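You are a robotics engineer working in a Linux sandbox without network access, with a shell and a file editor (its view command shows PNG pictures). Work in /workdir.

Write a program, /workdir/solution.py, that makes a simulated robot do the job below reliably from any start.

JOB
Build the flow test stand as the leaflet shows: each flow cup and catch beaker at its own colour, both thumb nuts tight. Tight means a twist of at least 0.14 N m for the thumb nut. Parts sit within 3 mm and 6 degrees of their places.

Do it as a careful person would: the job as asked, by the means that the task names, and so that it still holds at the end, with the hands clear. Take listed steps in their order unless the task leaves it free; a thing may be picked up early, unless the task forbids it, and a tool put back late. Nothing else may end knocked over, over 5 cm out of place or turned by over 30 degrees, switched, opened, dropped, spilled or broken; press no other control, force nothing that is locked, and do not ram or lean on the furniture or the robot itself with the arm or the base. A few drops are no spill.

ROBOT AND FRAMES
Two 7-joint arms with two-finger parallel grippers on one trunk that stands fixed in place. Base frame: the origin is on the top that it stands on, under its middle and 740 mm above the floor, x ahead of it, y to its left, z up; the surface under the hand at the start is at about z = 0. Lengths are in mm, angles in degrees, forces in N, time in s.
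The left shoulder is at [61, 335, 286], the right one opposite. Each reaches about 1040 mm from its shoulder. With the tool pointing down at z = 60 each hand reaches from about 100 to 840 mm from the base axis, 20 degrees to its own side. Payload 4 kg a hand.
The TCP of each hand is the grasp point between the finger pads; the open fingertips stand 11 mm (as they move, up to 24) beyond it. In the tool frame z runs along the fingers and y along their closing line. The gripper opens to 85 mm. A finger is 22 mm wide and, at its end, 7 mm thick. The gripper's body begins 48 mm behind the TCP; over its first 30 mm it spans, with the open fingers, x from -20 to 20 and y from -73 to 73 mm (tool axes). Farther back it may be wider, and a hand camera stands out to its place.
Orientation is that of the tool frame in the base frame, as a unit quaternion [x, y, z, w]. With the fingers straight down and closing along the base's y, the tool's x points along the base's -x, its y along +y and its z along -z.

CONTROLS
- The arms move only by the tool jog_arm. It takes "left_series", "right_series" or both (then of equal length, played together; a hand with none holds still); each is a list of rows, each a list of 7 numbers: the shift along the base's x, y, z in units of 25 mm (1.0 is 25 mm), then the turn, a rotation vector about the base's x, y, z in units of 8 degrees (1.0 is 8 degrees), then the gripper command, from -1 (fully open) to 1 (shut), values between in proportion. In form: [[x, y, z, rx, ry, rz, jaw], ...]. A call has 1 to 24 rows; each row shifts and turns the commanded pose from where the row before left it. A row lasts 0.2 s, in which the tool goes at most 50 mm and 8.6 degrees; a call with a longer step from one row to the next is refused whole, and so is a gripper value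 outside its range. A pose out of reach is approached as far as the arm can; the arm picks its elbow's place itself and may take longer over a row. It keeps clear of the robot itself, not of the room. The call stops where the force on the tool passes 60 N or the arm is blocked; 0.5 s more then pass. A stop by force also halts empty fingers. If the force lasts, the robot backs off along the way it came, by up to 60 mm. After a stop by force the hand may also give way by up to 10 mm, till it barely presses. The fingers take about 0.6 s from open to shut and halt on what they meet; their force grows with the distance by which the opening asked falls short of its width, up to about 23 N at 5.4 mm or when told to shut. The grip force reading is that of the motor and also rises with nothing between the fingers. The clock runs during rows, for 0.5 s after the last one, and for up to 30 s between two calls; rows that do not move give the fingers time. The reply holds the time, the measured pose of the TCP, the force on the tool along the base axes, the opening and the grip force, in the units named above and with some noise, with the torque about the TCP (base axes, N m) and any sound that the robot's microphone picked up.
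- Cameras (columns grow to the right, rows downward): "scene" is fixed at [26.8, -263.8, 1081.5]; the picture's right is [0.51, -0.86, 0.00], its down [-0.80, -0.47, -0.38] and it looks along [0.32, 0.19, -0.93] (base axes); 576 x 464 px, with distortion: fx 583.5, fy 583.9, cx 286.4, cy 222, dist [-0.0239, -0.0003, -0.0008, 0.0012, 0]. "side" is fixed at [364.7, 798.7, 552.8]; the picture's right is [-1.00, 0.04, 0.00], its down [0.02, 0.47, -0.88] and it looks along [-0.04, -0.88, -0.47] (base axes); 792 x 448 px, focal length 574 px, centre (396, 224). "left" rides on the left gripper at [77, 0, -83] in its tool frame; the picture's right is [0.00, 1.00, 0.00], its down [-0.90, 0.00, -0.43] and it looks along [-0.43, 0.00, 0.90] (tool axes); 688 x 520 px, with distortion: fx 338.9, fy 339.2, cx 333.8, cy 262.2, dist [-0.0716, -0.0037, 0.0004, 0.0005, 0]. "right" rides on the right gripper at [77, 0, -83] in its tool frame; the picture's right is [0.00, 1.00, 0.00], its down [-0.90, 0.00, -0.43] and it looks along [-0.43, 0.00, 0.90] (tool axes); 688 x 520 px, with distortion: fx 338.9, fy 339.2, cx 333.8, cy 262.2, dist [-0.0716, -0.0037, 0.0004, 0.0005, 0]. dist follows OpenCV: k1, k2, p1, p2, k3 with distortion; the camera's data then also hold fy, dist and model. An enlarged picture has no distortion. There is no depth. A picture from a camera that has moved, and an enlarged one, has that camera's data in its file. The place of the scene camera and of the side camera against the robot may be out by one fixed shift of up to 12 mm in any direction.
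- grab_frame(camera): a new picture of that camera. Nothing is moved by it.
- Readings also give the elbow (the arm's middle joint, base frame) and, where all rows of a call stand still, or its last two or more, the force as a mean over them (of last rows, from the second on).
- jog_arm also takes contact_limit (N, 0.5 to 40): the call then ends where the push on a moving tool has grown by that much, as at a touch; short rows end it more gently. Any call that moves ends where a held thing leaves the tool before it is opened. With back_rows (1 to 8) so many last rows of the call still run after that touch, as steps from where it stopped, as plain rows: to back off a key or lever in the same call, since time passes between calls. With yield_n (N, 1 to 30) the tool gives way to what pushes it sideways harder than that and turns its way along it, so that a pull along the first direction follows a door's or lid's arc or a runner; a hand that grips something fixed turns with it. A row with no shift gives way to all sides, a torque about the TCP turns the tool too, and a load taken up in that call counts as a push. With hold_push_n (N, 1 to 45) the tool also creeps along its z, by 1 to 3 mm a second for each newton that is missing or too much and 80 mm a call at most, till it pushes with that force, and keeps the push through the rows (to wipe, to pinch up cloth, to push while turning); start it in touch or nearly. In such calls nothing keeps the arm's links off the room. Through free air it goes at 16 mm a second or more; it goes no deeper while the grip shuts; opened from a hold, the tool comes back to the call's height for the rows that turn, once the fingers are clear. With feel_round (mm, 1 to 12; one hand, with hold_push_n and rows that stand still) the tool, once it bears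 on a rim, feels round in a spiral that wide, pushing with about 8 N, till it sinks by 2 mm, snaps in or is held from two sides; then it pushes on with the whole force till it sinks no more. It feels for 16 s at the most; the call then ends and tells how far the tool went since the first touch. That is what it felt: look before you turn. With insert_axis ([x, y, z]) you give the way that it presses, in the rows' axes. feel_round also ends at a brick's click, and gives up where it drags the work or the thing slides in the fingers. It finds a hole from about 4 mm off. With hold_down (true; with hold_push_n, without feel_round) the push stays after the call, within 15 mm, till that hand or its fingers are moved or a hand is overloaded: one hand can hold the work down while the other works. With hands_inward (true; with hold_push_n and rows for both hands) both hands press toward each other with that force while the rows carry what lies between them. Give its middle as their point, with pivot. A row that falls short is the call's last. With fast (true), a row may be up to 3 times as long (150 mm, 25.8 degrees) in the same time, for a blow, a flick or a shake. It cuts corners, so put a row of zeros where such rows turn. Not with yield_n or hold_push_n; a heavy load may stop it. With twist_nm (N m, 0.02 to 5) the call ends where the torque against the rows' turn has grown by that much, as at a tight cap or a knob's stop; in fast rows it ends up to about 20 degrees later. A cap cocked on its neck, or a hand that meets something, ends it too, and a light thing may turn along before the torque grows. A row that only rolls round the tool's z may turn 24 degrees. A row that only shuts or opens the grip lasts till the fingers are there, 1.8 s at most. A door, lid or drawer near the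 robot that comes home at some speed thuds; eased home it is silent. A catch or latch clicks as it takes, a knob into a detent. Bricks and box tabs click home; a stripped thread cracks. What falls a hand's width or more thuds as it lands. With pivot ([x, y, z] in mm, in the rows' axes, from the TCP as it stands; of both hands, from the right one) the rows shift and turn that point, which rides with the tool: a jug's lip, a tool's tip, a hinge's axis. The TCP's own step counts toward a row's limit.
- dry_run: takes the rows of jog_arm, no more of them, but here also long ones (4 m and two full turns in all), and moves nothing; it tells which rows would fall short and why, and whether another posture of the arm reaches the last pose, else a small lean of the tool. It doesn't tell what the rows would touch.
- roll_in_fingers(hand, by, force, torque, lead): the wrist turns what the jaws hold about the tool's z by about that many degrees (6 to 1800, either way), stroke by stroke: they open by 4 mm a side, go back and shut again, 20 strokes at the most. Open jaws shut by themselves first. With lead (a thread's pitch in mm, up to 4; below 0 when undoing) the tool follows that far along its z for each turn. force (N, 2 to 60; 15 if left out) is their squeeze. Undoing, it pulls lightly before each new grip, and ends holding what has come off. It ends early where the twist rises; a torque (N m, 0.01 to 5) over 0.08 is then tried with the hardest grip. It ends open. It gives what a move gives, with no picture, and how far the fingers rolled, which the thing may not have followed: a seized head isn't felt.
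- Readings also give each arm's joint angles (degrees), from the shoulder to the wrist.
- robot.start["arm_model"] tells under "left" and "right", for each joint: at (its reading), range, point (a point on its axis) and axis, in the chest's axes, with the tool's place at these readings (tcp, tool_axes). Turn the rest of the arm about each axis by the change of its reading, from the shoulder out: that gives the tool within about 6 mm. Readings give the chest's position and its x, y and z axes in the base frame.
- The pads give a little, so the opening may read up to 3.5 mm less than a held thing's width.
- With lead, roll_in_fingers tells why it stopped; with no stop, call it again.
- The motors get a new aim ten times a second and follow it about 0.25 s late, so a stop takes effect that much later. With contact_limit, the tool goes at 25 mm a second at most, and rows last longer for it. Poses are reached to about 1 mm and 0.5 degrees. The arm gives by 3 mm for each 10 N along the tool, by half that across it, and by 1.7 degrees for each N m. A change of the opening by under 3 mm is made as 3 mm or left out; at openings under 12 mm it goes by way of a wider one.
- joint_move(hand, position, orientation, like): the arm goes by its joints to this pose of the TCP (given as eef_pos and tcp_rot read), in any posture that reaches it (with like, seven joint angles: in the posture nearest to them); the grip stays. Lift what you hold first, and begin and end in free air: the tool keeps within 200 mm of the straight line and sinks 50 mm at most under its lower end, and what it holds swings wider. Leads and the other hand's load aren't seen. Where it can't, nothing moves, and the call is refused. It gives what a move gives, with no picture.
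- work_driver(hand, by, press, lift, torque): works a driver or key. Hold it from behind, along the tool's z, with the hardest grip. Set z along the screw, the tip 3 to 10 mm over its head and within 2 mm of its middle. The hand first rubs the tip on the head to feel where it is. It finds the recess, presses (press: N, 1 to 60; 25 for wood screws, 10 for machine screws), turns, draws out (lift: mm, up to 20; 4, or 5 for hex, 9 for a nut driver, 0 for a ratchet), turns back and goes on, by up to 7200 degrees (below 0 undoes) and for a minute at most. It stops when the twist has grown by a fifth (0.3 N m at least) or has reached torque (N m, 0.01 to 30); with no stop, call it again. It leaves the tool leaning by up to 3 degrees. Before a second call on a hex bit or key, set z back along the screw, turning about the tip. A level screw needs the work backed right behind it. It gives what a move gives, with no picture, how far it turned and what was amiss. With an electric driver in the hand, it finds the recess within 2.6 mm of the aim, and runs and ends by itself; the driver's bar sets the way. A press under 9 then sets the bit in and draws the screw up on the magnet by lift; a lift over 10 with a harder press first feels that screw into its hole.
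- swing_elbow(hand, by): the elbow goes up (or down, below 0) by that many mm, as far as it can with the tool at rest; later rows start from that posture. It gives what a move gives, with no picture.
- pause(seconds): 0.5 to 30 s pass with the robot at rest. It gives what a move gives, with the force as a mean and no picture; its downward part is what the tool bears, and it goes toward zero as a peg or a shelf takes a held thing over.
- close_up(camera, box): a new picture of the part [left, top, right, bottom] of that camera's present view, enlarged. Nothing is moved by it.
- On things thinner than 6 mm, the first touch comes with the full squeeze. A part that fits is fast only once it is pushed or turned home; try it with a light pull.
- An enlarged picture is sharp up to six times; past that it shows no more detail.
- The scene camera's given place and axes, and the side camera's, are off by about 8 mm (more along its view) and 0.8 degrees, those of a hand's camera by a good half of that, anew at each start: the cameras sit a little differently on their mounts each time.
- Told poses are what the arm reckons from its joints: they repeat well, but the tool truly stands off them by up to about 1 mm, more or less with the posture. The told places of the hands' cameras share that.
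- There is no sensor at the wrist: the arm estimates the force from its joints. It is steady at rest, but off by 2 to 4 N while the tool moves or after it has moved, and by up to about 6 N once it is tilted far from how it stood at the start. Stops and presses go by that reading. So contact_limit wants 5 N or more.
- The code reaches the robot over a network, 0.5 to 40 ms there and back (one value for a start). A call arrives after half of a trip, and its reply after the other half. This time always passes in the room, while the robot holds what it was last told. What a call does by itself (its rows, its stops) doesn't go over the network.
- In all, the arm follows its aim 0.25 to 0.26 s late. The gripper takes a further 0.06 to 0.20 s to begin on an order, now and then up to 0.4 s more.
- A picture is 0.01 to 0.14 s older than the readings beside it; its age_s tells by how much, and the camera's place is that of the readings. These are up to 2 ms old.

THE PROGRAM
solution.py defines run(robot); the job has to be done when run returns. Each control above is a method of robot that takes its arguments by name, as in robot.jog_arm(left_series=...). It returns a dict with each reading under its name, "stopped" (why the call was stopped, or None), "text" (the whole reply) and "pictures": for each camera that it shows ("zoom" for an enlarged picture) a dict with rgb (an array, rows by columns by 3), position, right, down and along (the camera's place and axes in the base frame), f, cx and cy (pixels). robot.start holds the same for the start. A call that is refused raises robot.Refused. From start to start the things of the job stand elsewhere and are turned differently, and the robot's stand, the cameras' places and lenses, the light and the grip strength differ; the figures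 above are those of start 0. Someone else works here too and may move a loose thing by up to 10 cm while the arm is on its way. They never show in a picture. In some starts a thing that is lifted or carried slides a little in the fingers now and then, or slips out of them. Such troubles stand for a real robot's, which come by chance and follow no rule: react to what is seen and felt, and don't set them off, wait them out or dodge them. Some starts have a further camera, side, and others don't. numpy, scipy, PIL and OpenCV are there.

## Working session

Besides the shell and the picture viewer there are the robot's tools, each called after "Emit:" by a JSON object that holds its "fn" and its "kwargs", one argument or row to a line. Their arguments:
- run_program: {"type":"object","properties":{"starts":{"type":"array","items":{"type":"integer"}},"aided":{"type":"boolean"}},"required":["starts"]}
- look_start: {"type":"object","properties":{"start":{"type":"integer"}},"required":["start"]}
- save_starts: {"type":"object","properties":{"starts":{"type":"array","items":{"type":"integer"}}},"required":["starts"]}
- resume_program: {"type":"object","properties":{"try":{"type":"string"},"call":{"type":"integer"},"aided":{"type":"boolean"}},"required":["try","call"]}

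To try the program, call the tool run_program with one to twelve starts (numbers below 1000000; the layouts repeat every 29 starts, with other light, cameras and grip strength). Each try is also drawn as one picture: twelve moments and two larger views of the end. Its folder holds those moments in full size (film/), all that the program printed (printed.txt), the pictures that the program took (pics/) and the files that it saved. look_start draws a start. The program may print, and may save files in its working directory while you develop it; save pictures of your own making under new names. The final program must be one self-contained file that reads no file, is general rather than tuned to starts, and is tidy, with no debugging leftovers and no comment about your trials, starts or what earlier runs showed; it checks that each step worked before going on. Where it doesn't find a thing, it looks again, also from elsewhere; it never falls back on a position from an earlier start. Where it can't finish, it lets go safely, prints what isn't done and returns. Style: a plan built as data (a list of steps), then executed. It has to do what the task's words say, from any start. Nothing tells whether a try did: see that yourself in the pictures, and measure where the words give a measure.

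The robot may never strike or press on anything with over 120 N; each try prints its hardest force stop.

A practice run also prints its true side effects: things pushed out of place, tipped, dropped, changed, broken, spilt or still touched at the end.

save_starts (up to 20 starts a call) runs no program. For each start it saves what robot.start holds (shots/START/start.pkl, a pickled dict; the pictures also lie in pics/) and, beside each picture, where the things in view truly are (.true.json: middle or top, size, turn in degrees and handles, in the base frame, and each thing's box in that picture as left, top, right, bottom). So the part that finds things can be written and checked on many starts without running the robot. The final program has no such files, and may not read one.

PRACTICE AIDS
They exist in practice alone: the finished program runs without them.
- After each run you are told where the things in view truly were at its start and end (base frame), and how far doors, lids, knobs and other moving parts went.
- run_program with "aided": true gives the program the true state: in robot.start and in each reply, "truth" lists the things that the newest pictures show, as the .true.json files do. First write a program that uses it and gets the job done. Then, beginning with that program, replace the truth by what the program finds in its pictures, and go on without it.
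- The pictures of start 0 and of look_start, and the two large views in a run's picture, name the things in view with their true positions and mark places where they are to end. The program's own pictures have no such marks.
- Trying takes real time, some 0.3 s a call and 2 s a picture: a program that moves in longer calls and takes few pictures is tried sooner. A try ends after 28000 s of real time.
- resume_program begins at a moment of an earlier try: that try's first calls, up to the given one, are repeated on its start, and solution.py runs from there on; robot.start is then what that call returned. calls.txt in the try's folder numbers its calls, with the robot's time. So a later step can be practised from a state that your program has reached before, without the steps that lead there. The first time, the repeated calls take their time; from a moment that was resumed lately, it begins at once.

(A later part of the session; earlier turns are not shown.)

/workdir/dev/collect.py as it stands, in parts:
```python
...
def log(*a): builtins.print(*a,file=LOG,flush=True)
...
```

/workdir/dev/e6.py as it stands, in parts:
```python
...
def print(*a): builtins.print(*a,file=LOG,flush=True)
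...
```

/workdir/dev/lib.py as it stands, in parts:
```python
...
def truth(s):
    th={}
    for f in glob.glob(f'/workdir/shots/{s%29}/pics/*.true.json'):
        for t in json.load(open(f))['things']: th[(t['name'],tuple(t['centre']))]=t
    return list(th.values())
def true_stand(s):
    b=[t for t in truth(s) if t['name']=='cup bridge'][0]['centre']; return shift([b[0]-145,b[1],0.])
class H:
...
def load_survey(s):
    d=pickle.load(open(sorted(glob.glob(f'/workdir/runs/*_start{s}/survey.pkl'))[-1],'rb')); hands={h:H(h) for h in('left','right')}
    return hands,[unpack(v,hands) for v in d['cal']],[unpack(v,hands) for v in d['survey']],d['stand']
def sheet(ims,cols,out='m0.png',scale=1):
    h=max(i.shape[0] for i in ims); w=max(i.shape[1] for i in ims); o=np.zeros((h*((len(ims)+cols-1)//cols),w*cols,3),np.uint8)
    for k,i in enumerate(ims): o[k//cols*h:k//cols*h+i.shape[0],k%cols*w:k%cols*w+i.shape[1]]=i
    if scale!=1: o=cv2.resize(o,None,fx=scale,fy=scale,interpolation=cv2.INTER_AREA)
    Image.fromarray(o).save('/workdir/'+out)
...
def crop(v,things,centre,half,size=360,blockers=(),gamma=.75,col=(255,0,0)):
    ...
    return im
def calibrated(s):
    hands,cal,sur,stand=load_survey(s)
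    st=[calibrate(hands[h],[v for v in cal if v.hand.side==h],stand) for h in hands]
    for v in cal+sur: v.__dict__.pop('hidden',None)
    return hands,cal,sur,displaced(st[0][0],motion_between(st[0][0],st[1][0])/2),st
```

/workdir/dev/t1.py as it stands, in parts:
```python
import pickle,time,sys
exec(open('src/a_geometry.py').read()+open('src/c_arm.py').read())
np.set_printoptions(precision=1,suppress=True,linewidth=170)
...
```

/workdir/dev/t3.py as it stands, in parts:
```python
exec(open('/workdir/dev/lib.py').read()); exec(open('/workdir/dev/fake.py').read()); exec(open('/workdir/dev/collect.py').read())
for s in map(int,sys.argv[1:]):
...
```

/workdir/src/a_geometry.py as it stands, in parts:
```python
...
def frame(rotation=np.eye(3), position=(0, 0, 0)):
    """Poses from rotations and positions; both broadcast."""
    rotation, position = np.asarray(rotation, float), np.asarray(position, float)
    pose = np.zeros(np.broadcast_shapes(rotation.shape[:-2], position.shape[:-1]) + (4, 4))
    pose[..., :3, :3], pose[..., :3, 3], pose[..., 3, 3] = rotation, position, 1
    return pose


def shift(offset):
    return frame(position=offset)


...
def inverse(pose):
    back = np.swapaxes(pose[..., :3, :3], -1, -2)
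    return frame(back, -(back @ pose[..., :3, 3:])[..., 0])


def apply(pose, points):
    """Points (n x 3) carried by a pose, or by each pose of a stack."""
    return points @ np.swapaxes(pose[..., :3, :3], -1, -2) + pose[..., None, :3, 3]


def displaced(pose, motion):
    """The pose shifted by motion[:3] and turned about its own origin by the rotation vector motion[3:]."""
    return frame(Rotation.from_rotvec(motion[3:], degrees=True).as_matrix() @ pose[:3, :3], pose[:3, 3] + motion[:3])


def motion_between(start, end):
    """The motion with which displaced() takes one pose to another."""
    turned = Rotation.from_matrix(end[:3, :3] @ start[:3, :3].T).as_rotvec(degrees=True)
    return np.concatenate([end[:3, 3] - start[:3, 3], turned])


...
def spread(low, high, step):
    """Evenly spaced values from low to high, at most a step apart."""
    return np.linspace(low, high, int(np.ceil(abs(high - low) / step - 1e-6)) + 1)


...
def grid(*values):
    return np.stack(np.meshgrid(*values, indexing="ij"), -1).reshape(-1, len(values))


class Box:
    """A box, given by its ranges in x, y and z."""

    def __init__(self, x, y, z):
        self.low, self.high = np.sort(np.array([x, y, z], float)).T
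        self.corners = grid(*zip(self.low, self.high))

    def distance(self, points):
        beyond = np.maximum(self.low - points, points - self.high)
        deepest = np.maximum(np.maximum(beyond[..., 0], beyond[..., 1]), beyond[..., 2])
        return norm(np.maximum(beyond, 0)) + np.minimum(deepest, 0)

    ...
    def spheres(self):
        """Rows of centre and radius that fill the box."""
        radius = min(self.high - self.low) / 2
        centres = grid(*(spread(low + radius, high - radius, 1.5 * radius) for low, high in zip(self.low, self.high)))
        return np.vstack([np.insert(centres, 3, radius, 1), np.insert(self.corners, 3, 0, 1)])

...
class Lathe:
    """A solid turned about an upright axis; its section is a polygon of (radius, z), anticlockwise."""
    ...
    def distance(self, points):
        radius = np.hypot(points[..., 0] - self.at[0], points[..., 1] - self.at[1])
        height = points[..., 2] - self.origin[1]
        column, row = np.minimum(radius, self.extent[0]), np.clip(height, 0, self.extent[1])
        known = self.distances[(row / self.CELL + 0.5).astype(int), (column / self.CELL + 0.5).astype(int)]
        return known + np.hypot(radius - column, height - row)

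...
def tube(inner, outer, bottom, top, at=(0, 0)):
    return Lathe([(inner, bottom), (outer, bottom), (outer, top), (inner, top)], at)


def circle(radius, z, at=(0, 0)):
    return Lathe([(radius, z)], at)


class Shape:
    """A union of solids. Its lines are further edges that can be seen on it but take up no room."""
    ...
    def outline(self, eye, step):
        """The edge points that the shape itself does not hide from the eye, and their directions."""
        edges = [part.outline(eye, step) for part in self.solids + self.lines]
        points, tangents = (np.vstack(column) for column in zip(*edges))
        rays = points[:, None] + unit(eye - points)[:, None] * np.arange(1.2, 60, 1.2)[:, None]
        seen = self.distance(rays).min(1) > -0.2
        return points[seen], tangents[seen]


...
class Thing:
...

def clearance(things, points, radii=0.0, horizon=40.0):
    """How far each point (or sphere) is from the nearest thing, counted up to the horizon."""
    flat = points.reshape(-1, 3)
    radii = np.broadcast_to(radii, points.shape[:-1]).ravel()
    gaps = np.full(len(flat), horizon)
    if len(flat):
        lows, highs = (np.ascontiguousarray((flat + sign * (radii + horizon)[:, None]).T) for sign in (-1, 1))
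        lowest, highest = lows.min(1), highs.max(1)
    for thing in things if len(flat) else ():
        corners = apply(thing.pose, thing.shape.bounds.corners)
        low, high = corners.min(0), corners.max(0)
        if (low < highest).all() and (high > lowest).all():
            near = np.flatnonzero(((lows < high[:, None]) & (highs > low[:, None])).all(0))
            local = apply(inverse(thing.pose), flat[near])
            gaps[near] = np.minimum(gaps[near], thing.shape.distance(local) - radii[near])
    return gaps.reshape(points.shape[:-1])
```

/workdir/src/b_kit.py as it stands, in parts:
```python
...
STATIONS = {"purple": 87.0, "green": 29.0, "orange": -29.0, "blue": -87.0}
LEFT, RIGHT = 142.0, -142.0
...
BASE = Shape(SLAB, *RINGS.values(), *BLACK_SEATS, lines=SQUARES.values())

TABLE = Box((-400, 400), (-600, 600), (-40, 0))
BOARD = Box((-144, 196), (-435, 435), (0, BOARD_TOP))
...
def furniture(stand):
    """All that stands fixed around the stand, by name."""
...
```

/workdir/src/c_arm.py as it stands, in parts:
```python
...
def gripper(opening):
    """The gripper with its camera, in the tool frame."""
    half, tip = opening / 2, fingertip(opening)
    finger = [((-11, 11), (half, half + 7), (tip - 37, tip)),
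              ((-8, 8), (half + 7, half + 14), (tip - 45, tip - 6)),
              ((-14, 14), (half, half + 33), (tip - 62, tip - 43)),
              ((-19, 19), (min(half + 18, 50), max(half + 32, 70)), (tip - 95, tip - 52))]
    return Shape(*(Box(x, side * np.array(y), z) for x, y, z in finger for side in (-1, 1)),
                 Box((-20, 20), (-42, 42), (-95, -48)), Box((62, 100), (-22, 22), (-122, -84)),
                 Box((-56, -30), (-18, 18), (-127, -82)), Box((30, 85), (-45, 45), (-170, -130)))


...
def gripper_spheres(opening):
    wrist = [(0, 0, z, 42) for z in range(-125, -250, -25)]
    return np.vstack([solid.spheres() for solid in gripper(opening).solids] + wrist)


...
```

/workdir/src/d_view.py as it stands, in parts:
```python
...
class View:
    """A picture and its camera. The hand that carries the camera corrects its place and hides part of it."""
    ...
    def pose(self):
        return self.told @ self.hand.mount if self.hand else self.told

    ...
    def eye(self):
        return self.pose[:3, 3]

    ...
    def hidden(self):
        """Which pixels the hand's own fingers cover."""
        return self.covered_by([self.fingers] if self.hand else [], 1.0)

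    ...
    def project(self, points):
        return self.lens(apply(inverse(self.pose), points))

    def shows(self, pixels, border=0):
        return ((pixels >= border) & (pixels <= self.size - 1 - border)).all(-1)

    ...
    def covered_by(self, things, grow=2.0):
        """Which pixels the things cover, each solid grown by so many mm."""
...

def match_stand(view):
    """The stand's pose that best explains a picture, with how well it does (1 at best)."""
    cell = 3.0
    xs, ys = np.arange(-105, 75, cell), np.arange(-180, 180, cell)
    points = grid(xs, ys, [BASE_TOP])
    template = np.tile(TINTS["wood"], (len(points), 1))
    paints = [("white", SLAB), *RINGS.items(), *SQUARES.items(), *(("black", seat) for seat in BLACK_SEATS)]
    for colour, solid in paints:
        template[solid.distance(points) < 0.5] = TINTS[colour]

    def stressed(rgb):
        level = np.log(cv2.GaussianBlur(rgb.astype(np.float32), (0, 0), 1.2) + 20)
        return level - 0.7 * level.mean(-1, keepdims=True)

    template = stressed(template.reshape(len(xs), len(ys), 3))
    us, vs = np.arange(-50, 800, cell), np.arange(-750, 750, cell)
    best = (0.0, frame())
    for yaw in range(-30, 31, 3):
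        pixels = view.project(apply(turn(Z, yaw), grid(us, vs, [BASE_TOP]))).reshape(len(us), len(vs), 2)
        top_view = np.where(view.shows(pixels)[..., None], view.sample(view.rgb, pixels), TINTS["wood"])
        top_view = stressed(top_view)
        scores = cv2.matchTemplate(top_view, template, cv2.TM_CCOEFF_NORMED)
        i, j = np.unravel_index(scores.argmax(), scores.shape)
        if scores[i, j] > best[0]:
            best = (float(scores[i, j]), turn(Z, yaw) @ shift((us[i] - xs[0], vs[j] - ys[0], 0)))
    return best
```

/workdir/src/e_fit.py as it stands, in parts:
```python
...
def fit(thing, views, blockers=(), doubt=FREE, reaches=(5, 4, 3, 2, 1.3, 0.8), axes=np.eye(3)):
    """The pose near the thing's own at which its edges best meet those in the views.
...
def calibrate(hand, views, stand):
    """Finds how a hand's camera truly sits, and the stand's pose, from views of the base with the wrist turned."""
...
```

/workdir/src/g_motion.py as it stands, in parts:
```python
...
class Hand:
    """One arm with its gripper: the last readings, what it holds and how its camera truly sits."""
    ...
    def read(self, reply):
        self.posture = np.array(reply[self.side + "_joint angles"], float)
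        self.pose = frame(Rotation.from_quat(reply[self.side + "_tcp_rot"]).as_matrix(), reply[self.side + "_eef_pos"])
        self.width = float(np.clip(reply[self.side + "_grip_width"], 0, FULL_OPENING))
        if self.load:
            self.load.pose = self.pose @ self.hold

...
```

View /workdir/m0.png

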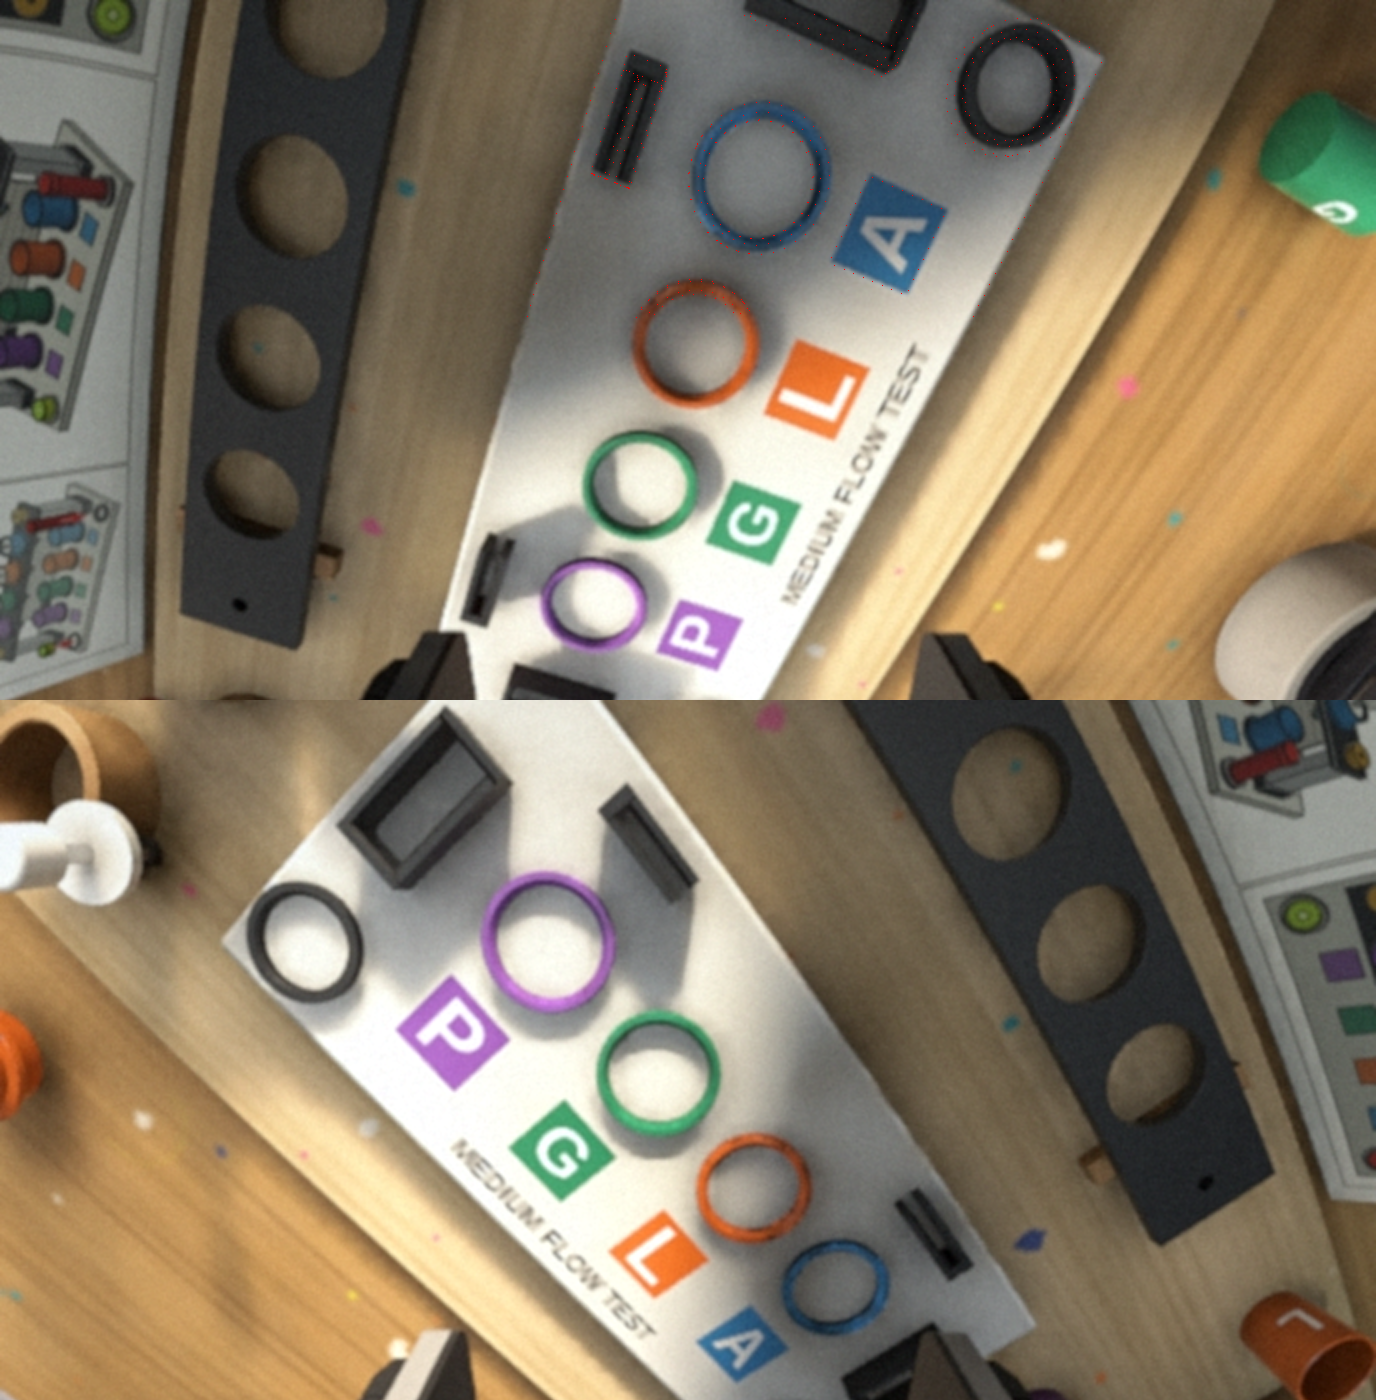

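```bash
cd /workdir && python3 - <<'E'
s=open('src/c_arm.py').read()
s=s.replace('''    """The gripper with its camera, in the tool frame."""''','''    """The fingers and the palm, in the tool frame."""''')
s=s.replace('''                 Box((-20, 20), (-42, 42), (-95, -48)), Box((62, 100), (-22, 22), (-122, -84)),
                 Box((-56, -30), (-18, 18), (-127, -82)), Box((30, 85), (-45, 45), (-170, -130)))
''','''                 Box((-20, 20), (-42, 42), (-95, -48)))
''')
s=s.replace('''    wrist = [(0, 0, z, 42) for z in range(-125, -250, -25)]
    return np.vstack([solid.spheres() for solid in gripper(opening).solids] + wrist)''','''    """The whole hand with its camera and wrist, as rows of centre and radius in the tool frame."""
    fittings = (Box((62, 100), (-22, 22), (-122, -84)), Box((-56, -30), (-18, 18), (-127, -82)),
                Box((30, 85), (-45, 45), (-170, -130)))
    wrist = [(0, 0, z, 42) for z in range(-125, -250, -25)]
    return np.vstack([solid.spheres() for solid in gripper(opening).solids + fittings] + wrist)''')
open('src/c_arm.py','w').write(s)
s=open('src/d_view.py').read()
s=s.replace('''def match_stand(view):''','''def match_stand(view, yaws=range(-30, 31, 3)):''').replace("for yaw in range(-30, 31, 3):","for yaw in yaws:")
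open('src/d_view.py','w').write(s)
s=open('src/e_fit.py').read()
i=s.index('def calibrate')
s=s[:i]+'''def calibrate(hand, stand, turned, others=(), blockers=()):
    """Finds how a hand's camera truly sits. Returns the stand's pose and the least support of the turned views.

    The turned views show the base from one posture with only the wrist turned, so they share the arm's error.
    """
    yaw = np.degrees(np.arctan2(stand[1, 0], stand[0, 0]))
    views = [*turned, *others]
    slacks = [(0.15, 0.02)] * len(turned) + [(0.8, 0.06)] * len(others)
    guesses = [stand] * len(views) if others else [match_stand(view, yaw + np.arange(-3, 4, 1.5))[1] for view in views]
    for reaches in ((6, 5, 4, 3, 2, 1.3), (2, 1.3, 0.8, 0.8)):
        fits = [fit(Thing(BASE, guess), [view], blockers, (30, 30, 10, 1, 1, 5), reaches)
                for view, guess in zip(views, guesses)]
        sightings = []
        for view, result, slack in zip(views, fits, slacks):
            if result.edges > 150 and result.support > 0.5:
                spreading = np.linalg.inv(result.information) + np.diag(np.repeat(slack, 3) ** 2)
                sightings.append((view, inverse(view.pose) @ result.pose, np.linalg.cholesky(np.linalg.inv(spreading)).T))

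        def poses(unknowns):
            return displaced(frame(), unknowns[:6]), displaced(stand, np.insert(unknowns[6:], 2, [0, 0, 0]))

        def misses(unknowns):
            mount, base = poses(unknowns)
            return np.concatenate([unknowns[:6] / [10, 10, 10, 1, 1, 1]] + [
                weight @ motion_between(base, view.told @ mount @ sight) for view, sight, weight in sightings])

        hand.mount, stand = poses(least_squares(misses, np.zeros(9), loss="soft_l1").x)
        guesses = [stand] * len(views)
    return stand, min(result.support for result in fits[:len(turned)])
'''
open('src/e_fit.py','w').write(s)
s=open('dev/lib.py').read()
s=s.replace("    st=[calibrate(hands[h],[v for v in cal if v.hand.side==h],stand) for h in hands]\n","    st=[calibrate(hands[h],stand,[v for v in cal if v.hand.side==h]) for h in hands]\n    for v in cal+sur: v.__dict__.pop('hidden',None)\n    st=[calibrate(hands[h],x[0],[v for v in cal if v.hand.side==h],[v for v in sur if v.hand.side==h]) for h,x in zip(hands,st)]\n")
open('dev/lib.py','w').write(s)
E
cat > dev/t4.py <<'E'
exec(open('dev/lib.py').read())
for s in map(int,sys.argv[1:]):
    t0=time.time(); hands,cal,sur,stand,st=calibrated(s)
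    pickle.dump(({h:hands[h].mount for h in hands},stand),open(f'/workdir/dev/cal{s}.pkl','wb'))
    print(s,round(time.time()-t0,1),*[f"{motion_between(frame(),hands[h].mount)} {motion_between(true_stand(s),x[0])[[0,1,5]]} {x[1]:.2f} |" for h,x in zip(hands,st)])
    print('   ',*[motion_between(x[0],fit(Thing(BASE,x[0]),[v],doubt=(9,9,9,.01,.01,9),reaches=(2,1,1)).pose)[:3] for h,x in zip(hands,st) for v in cal if v.hand.side==h])
E
cat >> dev/lib.py <<'E'
def ready(s):
    hands,cal,sur,_=load_survey(s); m,stand=pickle.load(open(f'/workdir/dev/cal{s}.pkl','rb'))
    for h in hands: hands[h].mount=m[h]
    return cal,sur,stand
E
python3 dev/t4.py 0 1 2 3 4 9 11 16 18 19
```

```text
0 7.3 [-2.86  4.2  -4.97  0.28 -0.16  0.16] [-1.76  0.93  0.1 ] 0.75 | [-3.78  3.72 -5.4   0.31  0.08  0.13] [-2.22  1.14  0.02] 0.75 |
    [-0.07  0.11 -0.17] [-0.08 -0.33 -0.44] [0.07 0.01 0.56] [-0.17 -0.17  0.1 ] [-0.01  0.15 -0.27] [ 0.12 -0.06 -0.08]
1 7.5 [ 5.87  1.46  6.82  0.06 -0.57  0.15] [-0.35  1.14 -0.02] 0.80 | [1.98 4.29 2.53 0.28 0.53 0.19] [0.53 1.5  0.04] 0.78 |
    [-0.09  0.07 -0.12] [-0.05 -0.07  0.3 ] [-0.04  0.1   0.26] [-0.01  0.03  0.04] [ 0.    0.15 -0.28] [-0.04 -0.05  0.17]
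2 7.4 [ -4.15   6.3  -10.96  -0.     0.09  -0.47] [1.17 1.66 0.  ] 0.75 | [ 1.3  -3.46 15.24  0.35 -0.34  0.11] [ 1.39 -0.36 -0.13] 0.77 |
    [-0.06  0.17 -0.78] [-0.11 -0.23 -0.14] [ 0.04 -0.01  0.47] [-0.11 -0.11  0.46] [-0.07  0.12 -0.43] [-0.14 -0.1   0.87]
3 7.2 [ 0.92  1.19  6.53  0.12 -0.84 -0.43] [-0.48 -1.14 -0.02] 0.80 | [-0.49 -2.28 -5.29  0.15  0.18  0.01] [-0.66  0.35  0.04] 0.76 |
    [-0.09  0.04 -0.45] [-0.06 -0.15 -0.18] [-0.04  0.03  0.13] [-0.01 -0.24  0.28] [-0.14  0.16 -0.71] [0.07 0.14 0.08]
4 7.4 [-0.92  3.41 -0.93  0.61  0.12 -0.38] [-1.29  0.35  0.08] 0.80 | [ 2.31  3.23  0.27 -0.09 -0.68 -0.37] [ 0.    1.05 -0.12] 0.77 |
    [ 0.01 -0.07 -0.04] [0.03 0.08 0.21] [-0.22  0.02  0.87] [-0.06 -0.09 -0.57] [-0.13  0.12 -0.42] [0.02 0.13 0.36]
9 8.1 [ 1.71 -0.73  3.42 -0.09  0.18 -0.37] [ 1.86 -1.23 -0.02] 0.74 | [ 0.78  3.09  0.32  0.3  -0.34 -0.04] [-0.33 -0.4   0.01] 0.79 |
    [-0.09  0.12 -1.12] [-0.11 -0.2   0.16] [-0.09  0.01  0.5 ] [-0.06 -0.31  0.69] [-0.27  0.03 -0.87] [0.01 0.09 0.51]
11 8.3 [-1.73  3.83  5.53  0.27  0.21  0.8 ] [ 1.06 -0.8  -0.07] 0.80 | [-4.78 -0.87 -0.94  0.36 -0.27 -0.28] [ 1.67 -0.72  0.  ] 0.78 |
    [-0.04  0.1  -0.68] [0.   0.12 0.34] [-0.06  0.05  0.41] [-0.08  0.02  0.19] [-0.05  0.16 -0.01] [-0.1   0.07  0.73]
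16 8.3 [ 0.48  3.15 -0.66 -0.17 -0.23 -0.04] [-0.79  1.47  0.05] 0.82 | [ 1.43 -1.66 -6.41  0.56 -0.3   0.15] [ 0.61  1.92 -0.01] 0.83 |
    [-0.07 -0.05 -0.1 ] [0.08 0.03 0.82] [-0.16  0.01  0.18] [ 0.04 -0.15  0.51] [ 0.06 -0.16  0.29] [-0.27 -0.    0.23]
18 7.8 [ 1.42 -2.34  3.26 -0.08 -0.3  -0.27] [-0.85  0.33 -0.06] 0.79 | [ 0.23  2.03 -2.03 -0.01 -0.08 -0.43] [ 0.66  0.8  -0.01] 0.85 |
    [ 0.03  0.04 -0.51] [-0.02  0.    0.69] [-0.11  0.03  0.4 ] [-0.   -0.09  0.58] [-0.02 -0.07  0.21] [-0.13  0.02  0.23]
19 7.8 [ 1.83  8.    0.41 -0.34 -0.57 -0.29] [0.72 1.62 0.01] 0.78 | [ -5.16   1.91 -11.37  -0.04  -0.1   -0.17] [ 1.31  0.2  -0.09] 0.72 |
    [-0.17  0.04 -0.02] [0.16 0.03 0.7 ] [-0.18  0.13  0.24] [0.07 0.01 0.23] [ 0.13  0.17 -0.57] [-0.19 -0.08  0.4 ]
```

```bash
cd /workdir && python3 - <<'E'
s=open('src/a_geometry.py').read()
s=s.replace('''    def distance(self, points):
        return np.min([solid.distance(points) for solid in self.solids], 0)
''','''    def distance(self, points, horizon):
        """The distance of each point from the shape where that is under the horizon, else the horizon or more."""
        if len(self.solids) == 1:
            return self.solids[0].distance(points)
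        distances, columns = np.full(len(points), float(horizon)), np.ascontiguousarray(points.T)
        for solid in self.solids:
            near = within(columns, solid.corners, horizon)
            if len(near):
                distances[near] = np.minimum(distances[near], solid.distance(points[near]))
        return distances
''')
s=s.replace('''        seen = self.distance(rays).min(1) > -0.2
''','''        seen = self.distance(rays.reshape(-1, 3), 0).reshape(rays.shape[:2]).min(1) > -0.2
''')
s=s.replace('''class Box:
''','''def within(columns, corners, margin):
    """The indices of the points, given as three rows of coordinates, that are near the box around the corners."""
    low, high = corners.min(0) - margin, corners.max(0) + margin
    near = np.flatnonzero((columns[1] >= low[1]) & (columns[1] <= high[1]))
    for axis in (0, 2):
        values = columns[axis][near]
        near = near[(values >= low[axis]) & (values <= high[axis])]
    return near


class Box:
''',1)
i=s.index('def clearance')
s=s[:i]+'''def clearance(things, points, radii=0.0, horizon=30.0):
    """How far each point (or sphere) is from the nearest thing, counted up to the horizon."""
    radii = np.broadcast_to(radii, points.shape[:-1])
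    gaps = np.full(radii.shape, float(horizon))
    for group in (radii <= 10, radii > 10):
        if group.any():
            centres, reach = points[group], horizon + radii[group].max()
            columns, distances = np.ascontiguousarray(centres.T), np.full(len(centres), reach)
            low, high = columns.min(1) - reach, columns.max(1) + reach
            for thing in things:
                corners = apply(thing.pose, thing.shape.bounds.corners)
                if (corners.min(0) < high).all() and (corners.max(0) > low).all():
                    near = within(columns, corners, reach)
                    local = apply(inverse(thing.pose), centres[near])
                    distances[near] = np.minimum(distances[near], thing.shape.distance(local, reach))
            gaps[group] = np.minimum(distances - radii[group], horizon)
    return gaps
'''
open('src/a_geometry.py','w').write(s)
s=open('src/b_kit.py').read()
s=s.replace('''TABLE = Box(''','''BEAKER = Shape(Lathe([(0, -21), (17, -21), (19.7, 21), (18, 21), (15.5, -19), (0, -19)]))
CUP = Shape(Lathe([(2, -28), (4, -28), (4, -22), (19, -12), (19, 2), (23.7, 2), (23.7, 6), (19, 6), (19, 28), (17, 28),
                   (16, 26), (16, -11), (2, -20)]))
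PLUNGER = Shape(Lathe([(0, -37), (2, -37), (5, -33), (5, -29), (3, -29), (3, -7.5), (15.5, -7.5), (15.5, 1), (3, 1),
                       (3, 19.5), (9, 19.5), (9, 37), (0, 37)]))
LEG = Shape(Box((-20, 20), (-8, 8), (-57, 35)), tube(0, 2.75, 35, 57))
BRIDGE = Shape(Box((-27, 27), (-158, 158), (-4, 4)),
               lines=[*(circle(19.65, 4, (0, y)) for y in STATIONS.values()),
                      *(circle(3.65, 4, (0, y)) for y in (LEFT, RIGHT))])
PLATE = Shape(Box((-1.5, 1.5), (-99.5, 99.5), (-35, 35)))
NUT = Shape(tube(3.3, 12.7, -7.5, 7.5))
LEVEL = Shape(tube(0, 14.5, -6, 6))
TIMER = Shape(tube(0, 12.3, -40, -30), tube(0, 10.5, -30, 30), tube(0, 12.3, 30, 40))

TABLE = Box(''')
open('src/b_kit.py','w').write(s)
E
cat > dev/m5.py <<'E'
exec(open('dev/lib.py').read())
hands={h:H(h) for h in('left','right')}
d0=pickle.load(open('shots/6/start.pkl','rb')); rh={h:Hand(d0,h) for h in hands}
def old(name):
    r=pickle.load(open(f'runs/005_start6/{name}.pkl','rb')); v=View(r['pic']); v.hand=hands[r['cam']]
    v.fingers=Thing(gripper(85),v.told@inverse(rh[r['cam']].told_camera)); return v
if os.path.exists('dev/calm5.pkl'):
    m,stand=pickle.load(open('dev/calm5.pkl','rb'))
    for h in hands: hands[h].mount=m[h]
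else:
    B=[old(f'b{i:02d}') for i in range(12)]; stand=true_stand(6)
    for h in hands:
        V=[v for v in B if v.hand.side==h]; st,sup=calibrate(hands[h],stand,V); print(h,len(V),sup,motion_between(stand,st),motion_between(frame(),hands[h].mount))
    pickle.dump(({h:hands[h].mount for h in hands},stand),open('dev/calm5.pkl','wb'))
def axis_hit(v,z):
    u=(v.size/2-v.centre)/v.focal; d=v.pose[:3,:3]@np.r_[u,1]; return v.eye+d*(z-v.eye[2])/d[2]
E
python3 - <<'E'
exec(open('dev/m5.py').read())
ims=[]
for n,sh,z,half in(('beaker',BEAKER,30,38),('cup',CUP,39,42),('nut',NUT,16.5,22),('level',LEVEL,15,24),('timer',TIMER,49,55)):
    V=[old(f'{n}_{k}') for k in('top','side') if os.path.exists(f'runs/005_start6/{n}_{k}.pkl')]
    t=Thing(sh,shift(axis_hit(V[0],z)))
    r=fit(t,V,doubt=(30,30,.5,.3,.3,1),reaches=(9,7,5,4,3,2,1.3,.8,.8)); t.pose=r.pose; print(n,r.pose[:3,3],r.support)
    ims+=[crop(v,[t],t.position,half,480) for v in V]
sheet(ims,4)
print([ (t['name'],t['centre']) for t in truth(6) if 'beaker' in t['name'] or 'flow' in t['name']])
E
```

```text
left 6 0.7596501096896593 [-1.17  1.35  0.    0.    0.    0.09] [-1.95 -4.27 -4.47 -0.05 -0.4  -0.4 ]
right 6 0.7534827460526373 [ 0.18  0.81  0.    0.    0.   -0.36] [-0.01 -2.19  8.84  0.04 -0.33 -0.28]
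beaker [ 334.49 -324.06   29.95] 0.8424295436313215
cup [409.64 146.24  38.02] 0.9200814230570606
nut [ 258.78 -424.27   16.58] 0.326907220080682
level [241.57 261.78  15.04] 0.5898779293958822
timer [516.76 237.07  48.55] 0.7064486324224801
[('catch beaker', [436.0, -314.0, 30.0]), ('flow cup', [335.0, 145.0, 39.0]), ('catch beaker', [276.0, -298.0, 30.0]), ('flow cup', [487.0, 145.0, 39.0]), ('catch beaker', [507.0, -338.0, 30.0]), ('flow cup', [170.0, 159.0, 28.0]), ('catch beaker', [335.0, -325.0, 30.0]), ('flow cup', [411.0, 145.0, 39.0])]
```

View /workdir/m0.png

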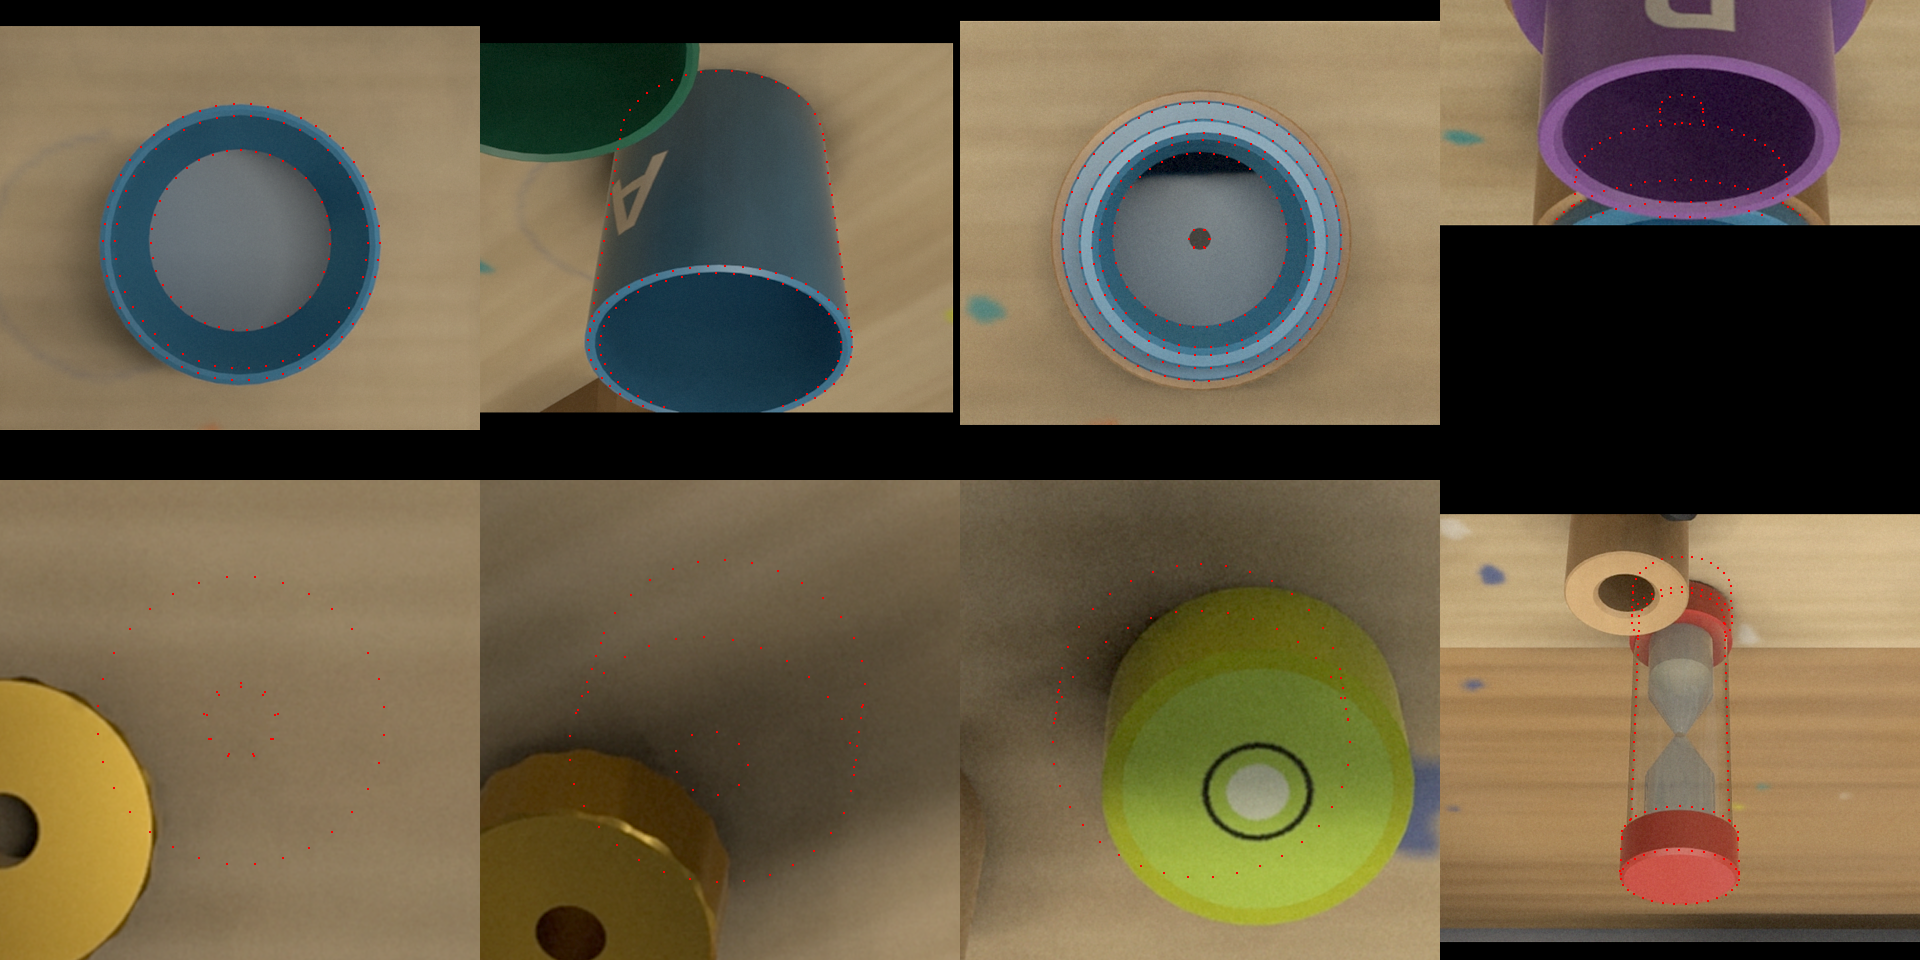

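```bash
cd /workdir && cat >> dev/lib.py <<'E'
KIND={'stand leg':'leg','cup bridge':'bridge','catch beaker':'beaker','flow cup':'cup','cup plunger':'plunger','ruled plate':'plate'}
E
python3 - <<'E'
exec(open('dev/lib.py').read())
for s in (0,4,9,16,1,3):
    print(s,[(KIND[t['name']],t['centre'],t['yaw'],t['tilt'],t['foot_top_z']) for t in truth(s) if t['tilt']>0])
ims=[]
for s in (1,2,3,9,11,16,18,19):
    cal,sur,stand=ready(s)
    sur=sorted(sur,key=lambda v:-v.hidden.mean()*0-(v.shows(v.project(apply(stand,grid(spread(-200,200,40),spread(200,420,40),[20.]))),0)*1.).sum()); 
    L=sur[0]
    sur=sorted(sur,key=lambda v:-(v.shows(v.project(apply(stand,grid(spread(-200,200,40),spread(-420,-200,40),[20.]))),0)*1.).sum()); 
    ims+=[L.rgb[:380],sur[0].rgb[:380]]
sheet(ims,4,scale=.72)
E
```

```text
0 [('leg', [620.0, -396.0, 8.0], 87.0, 90, [0.0, 16.0]), ('plunger', [270.0, 115.0, 49.0], 27.0, 4, [11.0, 87.0]), ('cup', [168.0, 110.0, 22.0], 123.0, 46, [-21.0, 64.0]), ('plunger', [540.0, 222.0, 22.0], 112.0, 114, [-6.0, 51.0]), ('plunger', [396.0, 277.0, 24.0], 112.0, 100, [2.0, 45.0])]
4 [('leg', [609.0, -298.0, 11.0], -90.0, 88, [0.0, 22.0]), ('plunger', [133.0, 327.0, 15.0], 134.0, 100, [-11.0, 42.0]), ('plunger', [217.0, 272.0, 24.0], 80.0, 100, [2.0, 45.0]), ('plunger', [358.0, 312.0, 24.0], -179.0, 100, [2.0, 45.0]), ('cup', [420.0, 190.0, 37.0], -174.0, 7, [5.0, 69.0]), ('plunger', [395.0, 263.0, 24.0], -21.0, 100, [-1.0, 48.0])]
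9 [('leg', [373.0, -603.0, 8.0], -164.0, 90, [0.0, 16.0]), ('beaker', [124.0, -258.0, 18.0], -102.0, 86, [-4.0, 41.0]), ('cup', [466.0, 186.0, 31.0], -71.0, 46, [-9.0, 70.0]), ('plunger', [168.0, 311.0, 24.0], 172.0, 100, [2.0, 45.0]), ('plunger', [445.0, 321.0, 24.0], -102.0, 100, [2.0, 45.0]), ('cup', [309.0, 195.0, 31.0], -27.0, 45, [-12.0, 74.0]), ('plunger', [329.0, 299.0, 24.0], 126.0, 100, [2.0, 45.0])]
16 [('leg', [617.0, -341.0, 8.0], -146.0, 90, [0.0, 16.0]), ('leg', [620.0, -247.0, 20.0], -84.0, 90, [0.0, 40.0]), ('plunger', [233.0, 372.0, 24.0], -23.0, 100, [2.0, 45.0]), ('plunger', [260.0, 433.0, 24.0], 115.0, 100, [2.0, 45.0]), ('cup', [185.0, 265.0, 22.0], -112.0, 46, [-21.0, 64.0]), ('plunger', [453.0, 336.0, 24.0], 80.0, 100, [-1.0, 48.0]), ('plunger', [543.0, 432.0, 22.0], 94.0, 114, [-6.0, 51.0])]
1 [('cup', [237.0, 312.0, 30.0], 11.0, 75, [-5.0, 66.0]), ('plunger', [284.0, 391.0, 24.0], 95.0, 100, [2.0, 45.0]), ('cup', [133.0, 177.0, 22.0], -12.0, 45, [-19.0, 63.0]), ('plunger', [439.0, 389.0, 24.0], 108.0, 100, [2.0, 45.0])]
3 [('leg', [548.0, -510.0, 8.0], 111.0, 90, [0.0, 16.0]), ('plunger', [324.0, 352.0, 24.0], -38.0, 100, [2.0, 45.0]), ('beaker', [188.0, -128.0, 26.0], 105.0, 21, [-2.0, 54.0]), ('plunger', [222.0, 204.0, 24.0], 46.0, 100, [2.0, 45.0]), ('plunger', [408.0, 371.0, 24.0], -76.0, 100, [2.0, 45.0]), ('plunger', [537.0, 338.0, 24.0], -124.0, 100, [2.0, 45.0])]
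```

View /workdir/m0.png

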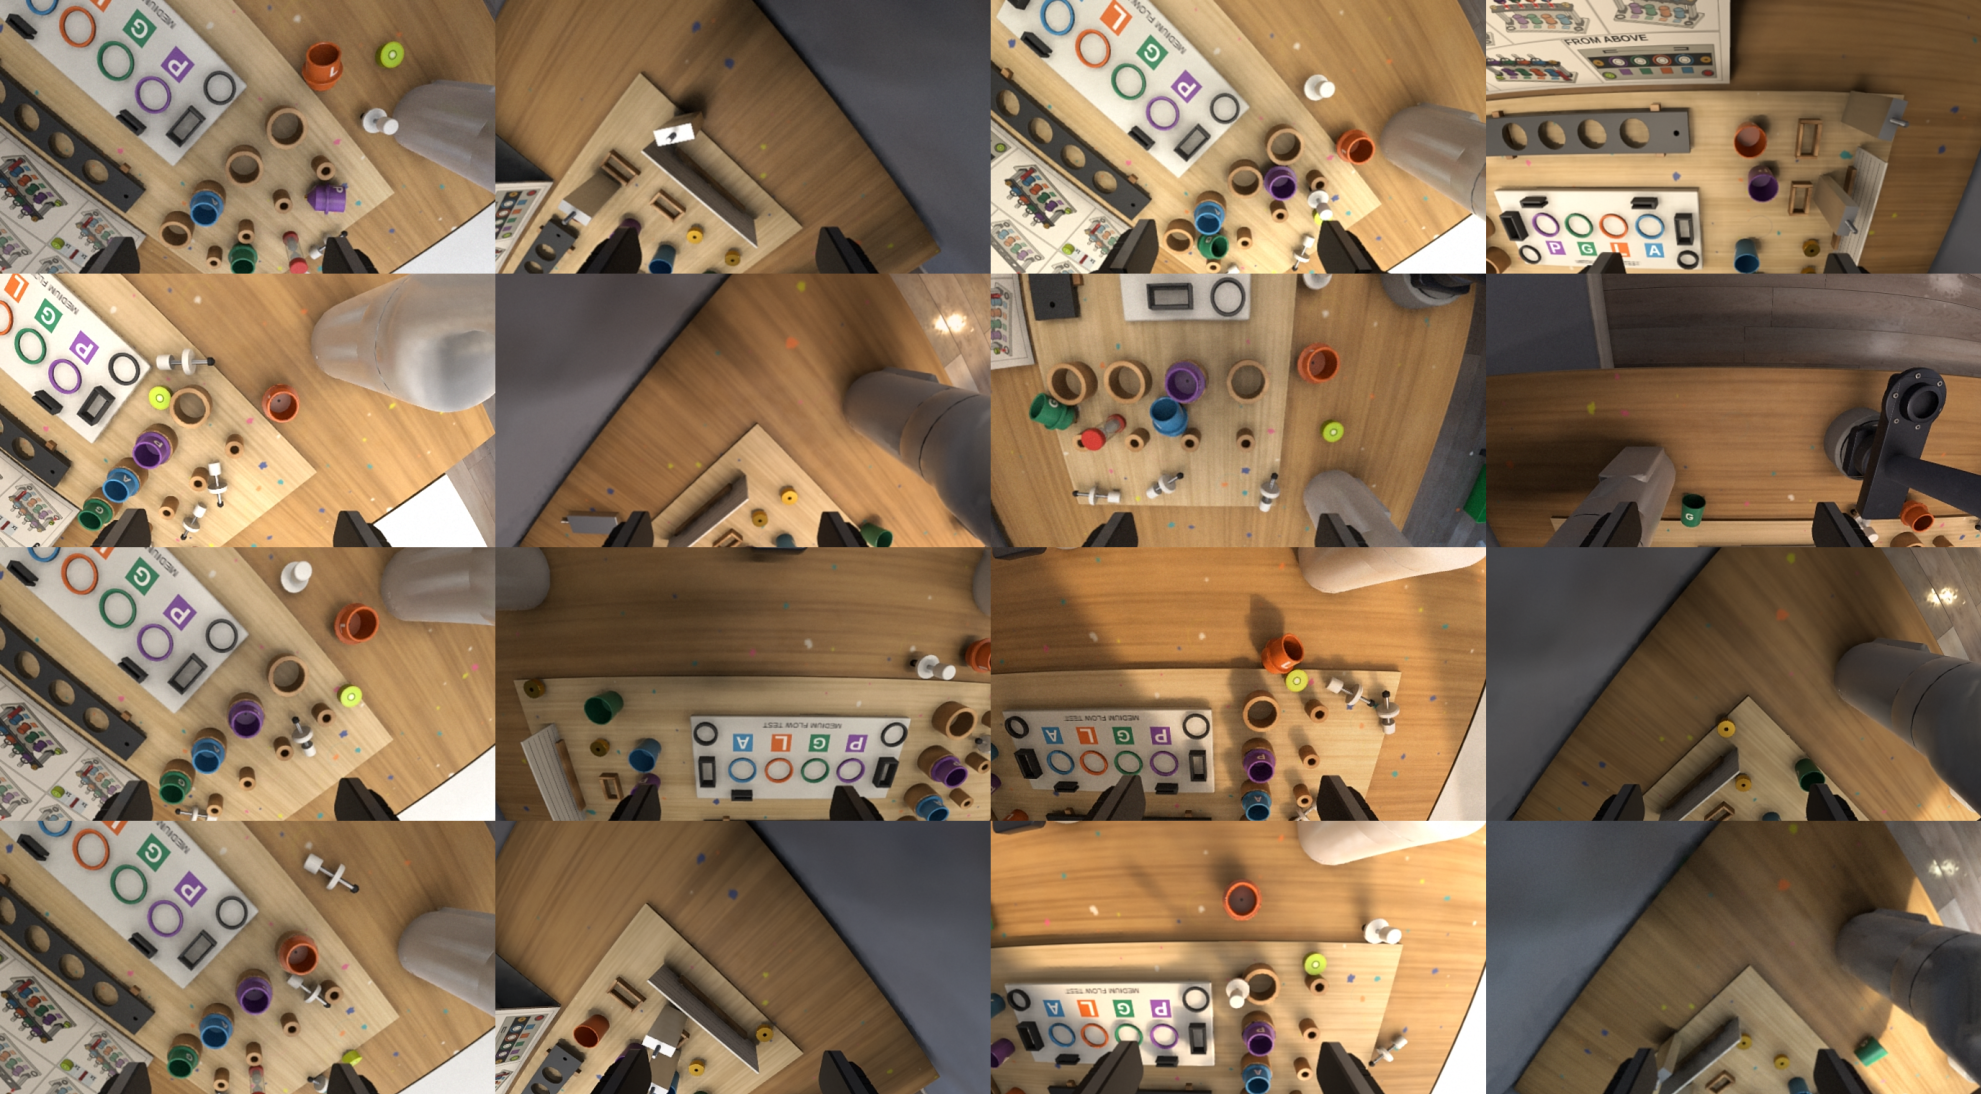

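```bash
cd /workdir && cat > dev/t5.py <<'E'
exec(open('dev/lib.py').read())
def chroma(rgb):
    L=np.log(cv2.GaussianBlur(rgb.astype(np.float32),(0,0),.8)+6); return np.stack([L[...,0]-L[...,1],L[...,1]-L[...,2],L[...,1]],-1)
S=(0,1,2,3,4,9,11,16,18,19)
HH=np.zeros((400,400)); 
for s in S:
    cal,sur,stand=ready(s); F=furniture(stand); out=[]
    for v in sur:
        C=chroma(v.rgb); bad=v.hidden|v.covered_by([F['leaflet'],F['base']])
        P=grid(spread(-300,200,12),spread(-560,560,12),[0.]); onb=BOARD.distance(P)<1; P[onb,2]=9
        u=v.project(apply(stand,P)); ok=v.shows(u); ok[ok]=~bad[tuple(u[ok,::-1].astype(int).T)]
        c=C[tuple(u[ok,::-1].astype(int).T)]; b=onb[ok]
        mb,mt=np.median(c[b],0),np.median(c[~b],0); out.append(np.r_[mb,mt])
        off=np.median(c-np.where(b[:,None],[.19,.42,0],[.36,.60,0]),0)
        m=np.zeros(bad.shape,np.uint8); uu=v.project(apply(stand,grid(spread(-200,200,4),spread(-480,480,4),[20.]))); uu=uu[v.shows(uu)].astype(int); m[uu[:,1],uu[:,0]]=1; m=cv2.dilate(m,np.ones((7,7)))>0
        cc=C[m&~bad]-off
        HH+=np.histogram2d(cc[:,1],cc[:,0],400,[[-1.5,2.5],[-2,2]])[0]
    out=np.array(out); print(s,np.nanmean(out,0),np.nanstd(out,0))
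im=cv2.applyColorMap((np.log1p(HH)/np.log1p(HH.max())*255).astype(np.uint8),cv2.COLORMAP_TURBO)[::-1,:,::-1]; im=cv2.resize(im,None,fx=2.5,fy=2.5,interpolation=0)
for g in np.arange(-1.5,2.6,.5):
    x=int((g+2)*250); y=int(1000-(g+1.5)*250); cv2.line(im,(x,0),(x,1000),(200,200,200),1); cv2.line(im,(0,y),(1000,y),(200,200,200),1); cv2.putText(im,str(g),(x,995),0,.5,(255,255,255)); cv2.putText(im,str(g),(0,y),0,.5,(255,255,255))
Image.fromarray(im).save('m0.png')
E
python3 dev/t5.py 2>&1 | grep -v Warn
```

```text
0 [0.17 0.33 5.   0.27 0.45 4.75] [0.   0.01 0.13 0.01 0.02 0.21]
1 [0.15 0.27 4.88 0.25 0.37 4.69] [0.01 0.01 0.12 0.01 0.02 0.13]
2 [0.17 0.32 5.09 0.27 0.45 4.87] [0.02 0.02 0.14 0.03 0.03 0.19]
3 [0.19 0.3  5.05 0.29 0.43 4.87] [0.02 0.02 0.13 0.03 0.02 0.2 ]
4 [0.1  0.22 4.83 0.21 0.35 4.61] [0.01 0.01 0.12 0.01 0.01 0.24]
9 [0.21 0.31 4.92 0.31 0.43 4.6 ] [0.03 0.02 0.15 0.03 0.02 0.31]
11 [0.16 0.29 4.9  0.27 0.42 4.67] [0.01 0.01 0.15 0.02 0.02 0.23]
16 [0.21 0.36 4.73 0.32 0.5  4.69] [0.04 0.04 0.22 0.04 0.05 0.33]
18 [0.15 0.27 4.88 0.25 0.38 4.69] [0.   0.01 0.11 0.01 0.02 0.18]
19 [0.16 0.29 4.8  0.26 0.43 4.81] [0.04 0.05 0.19 0.04 0.04 0.3 ]
```

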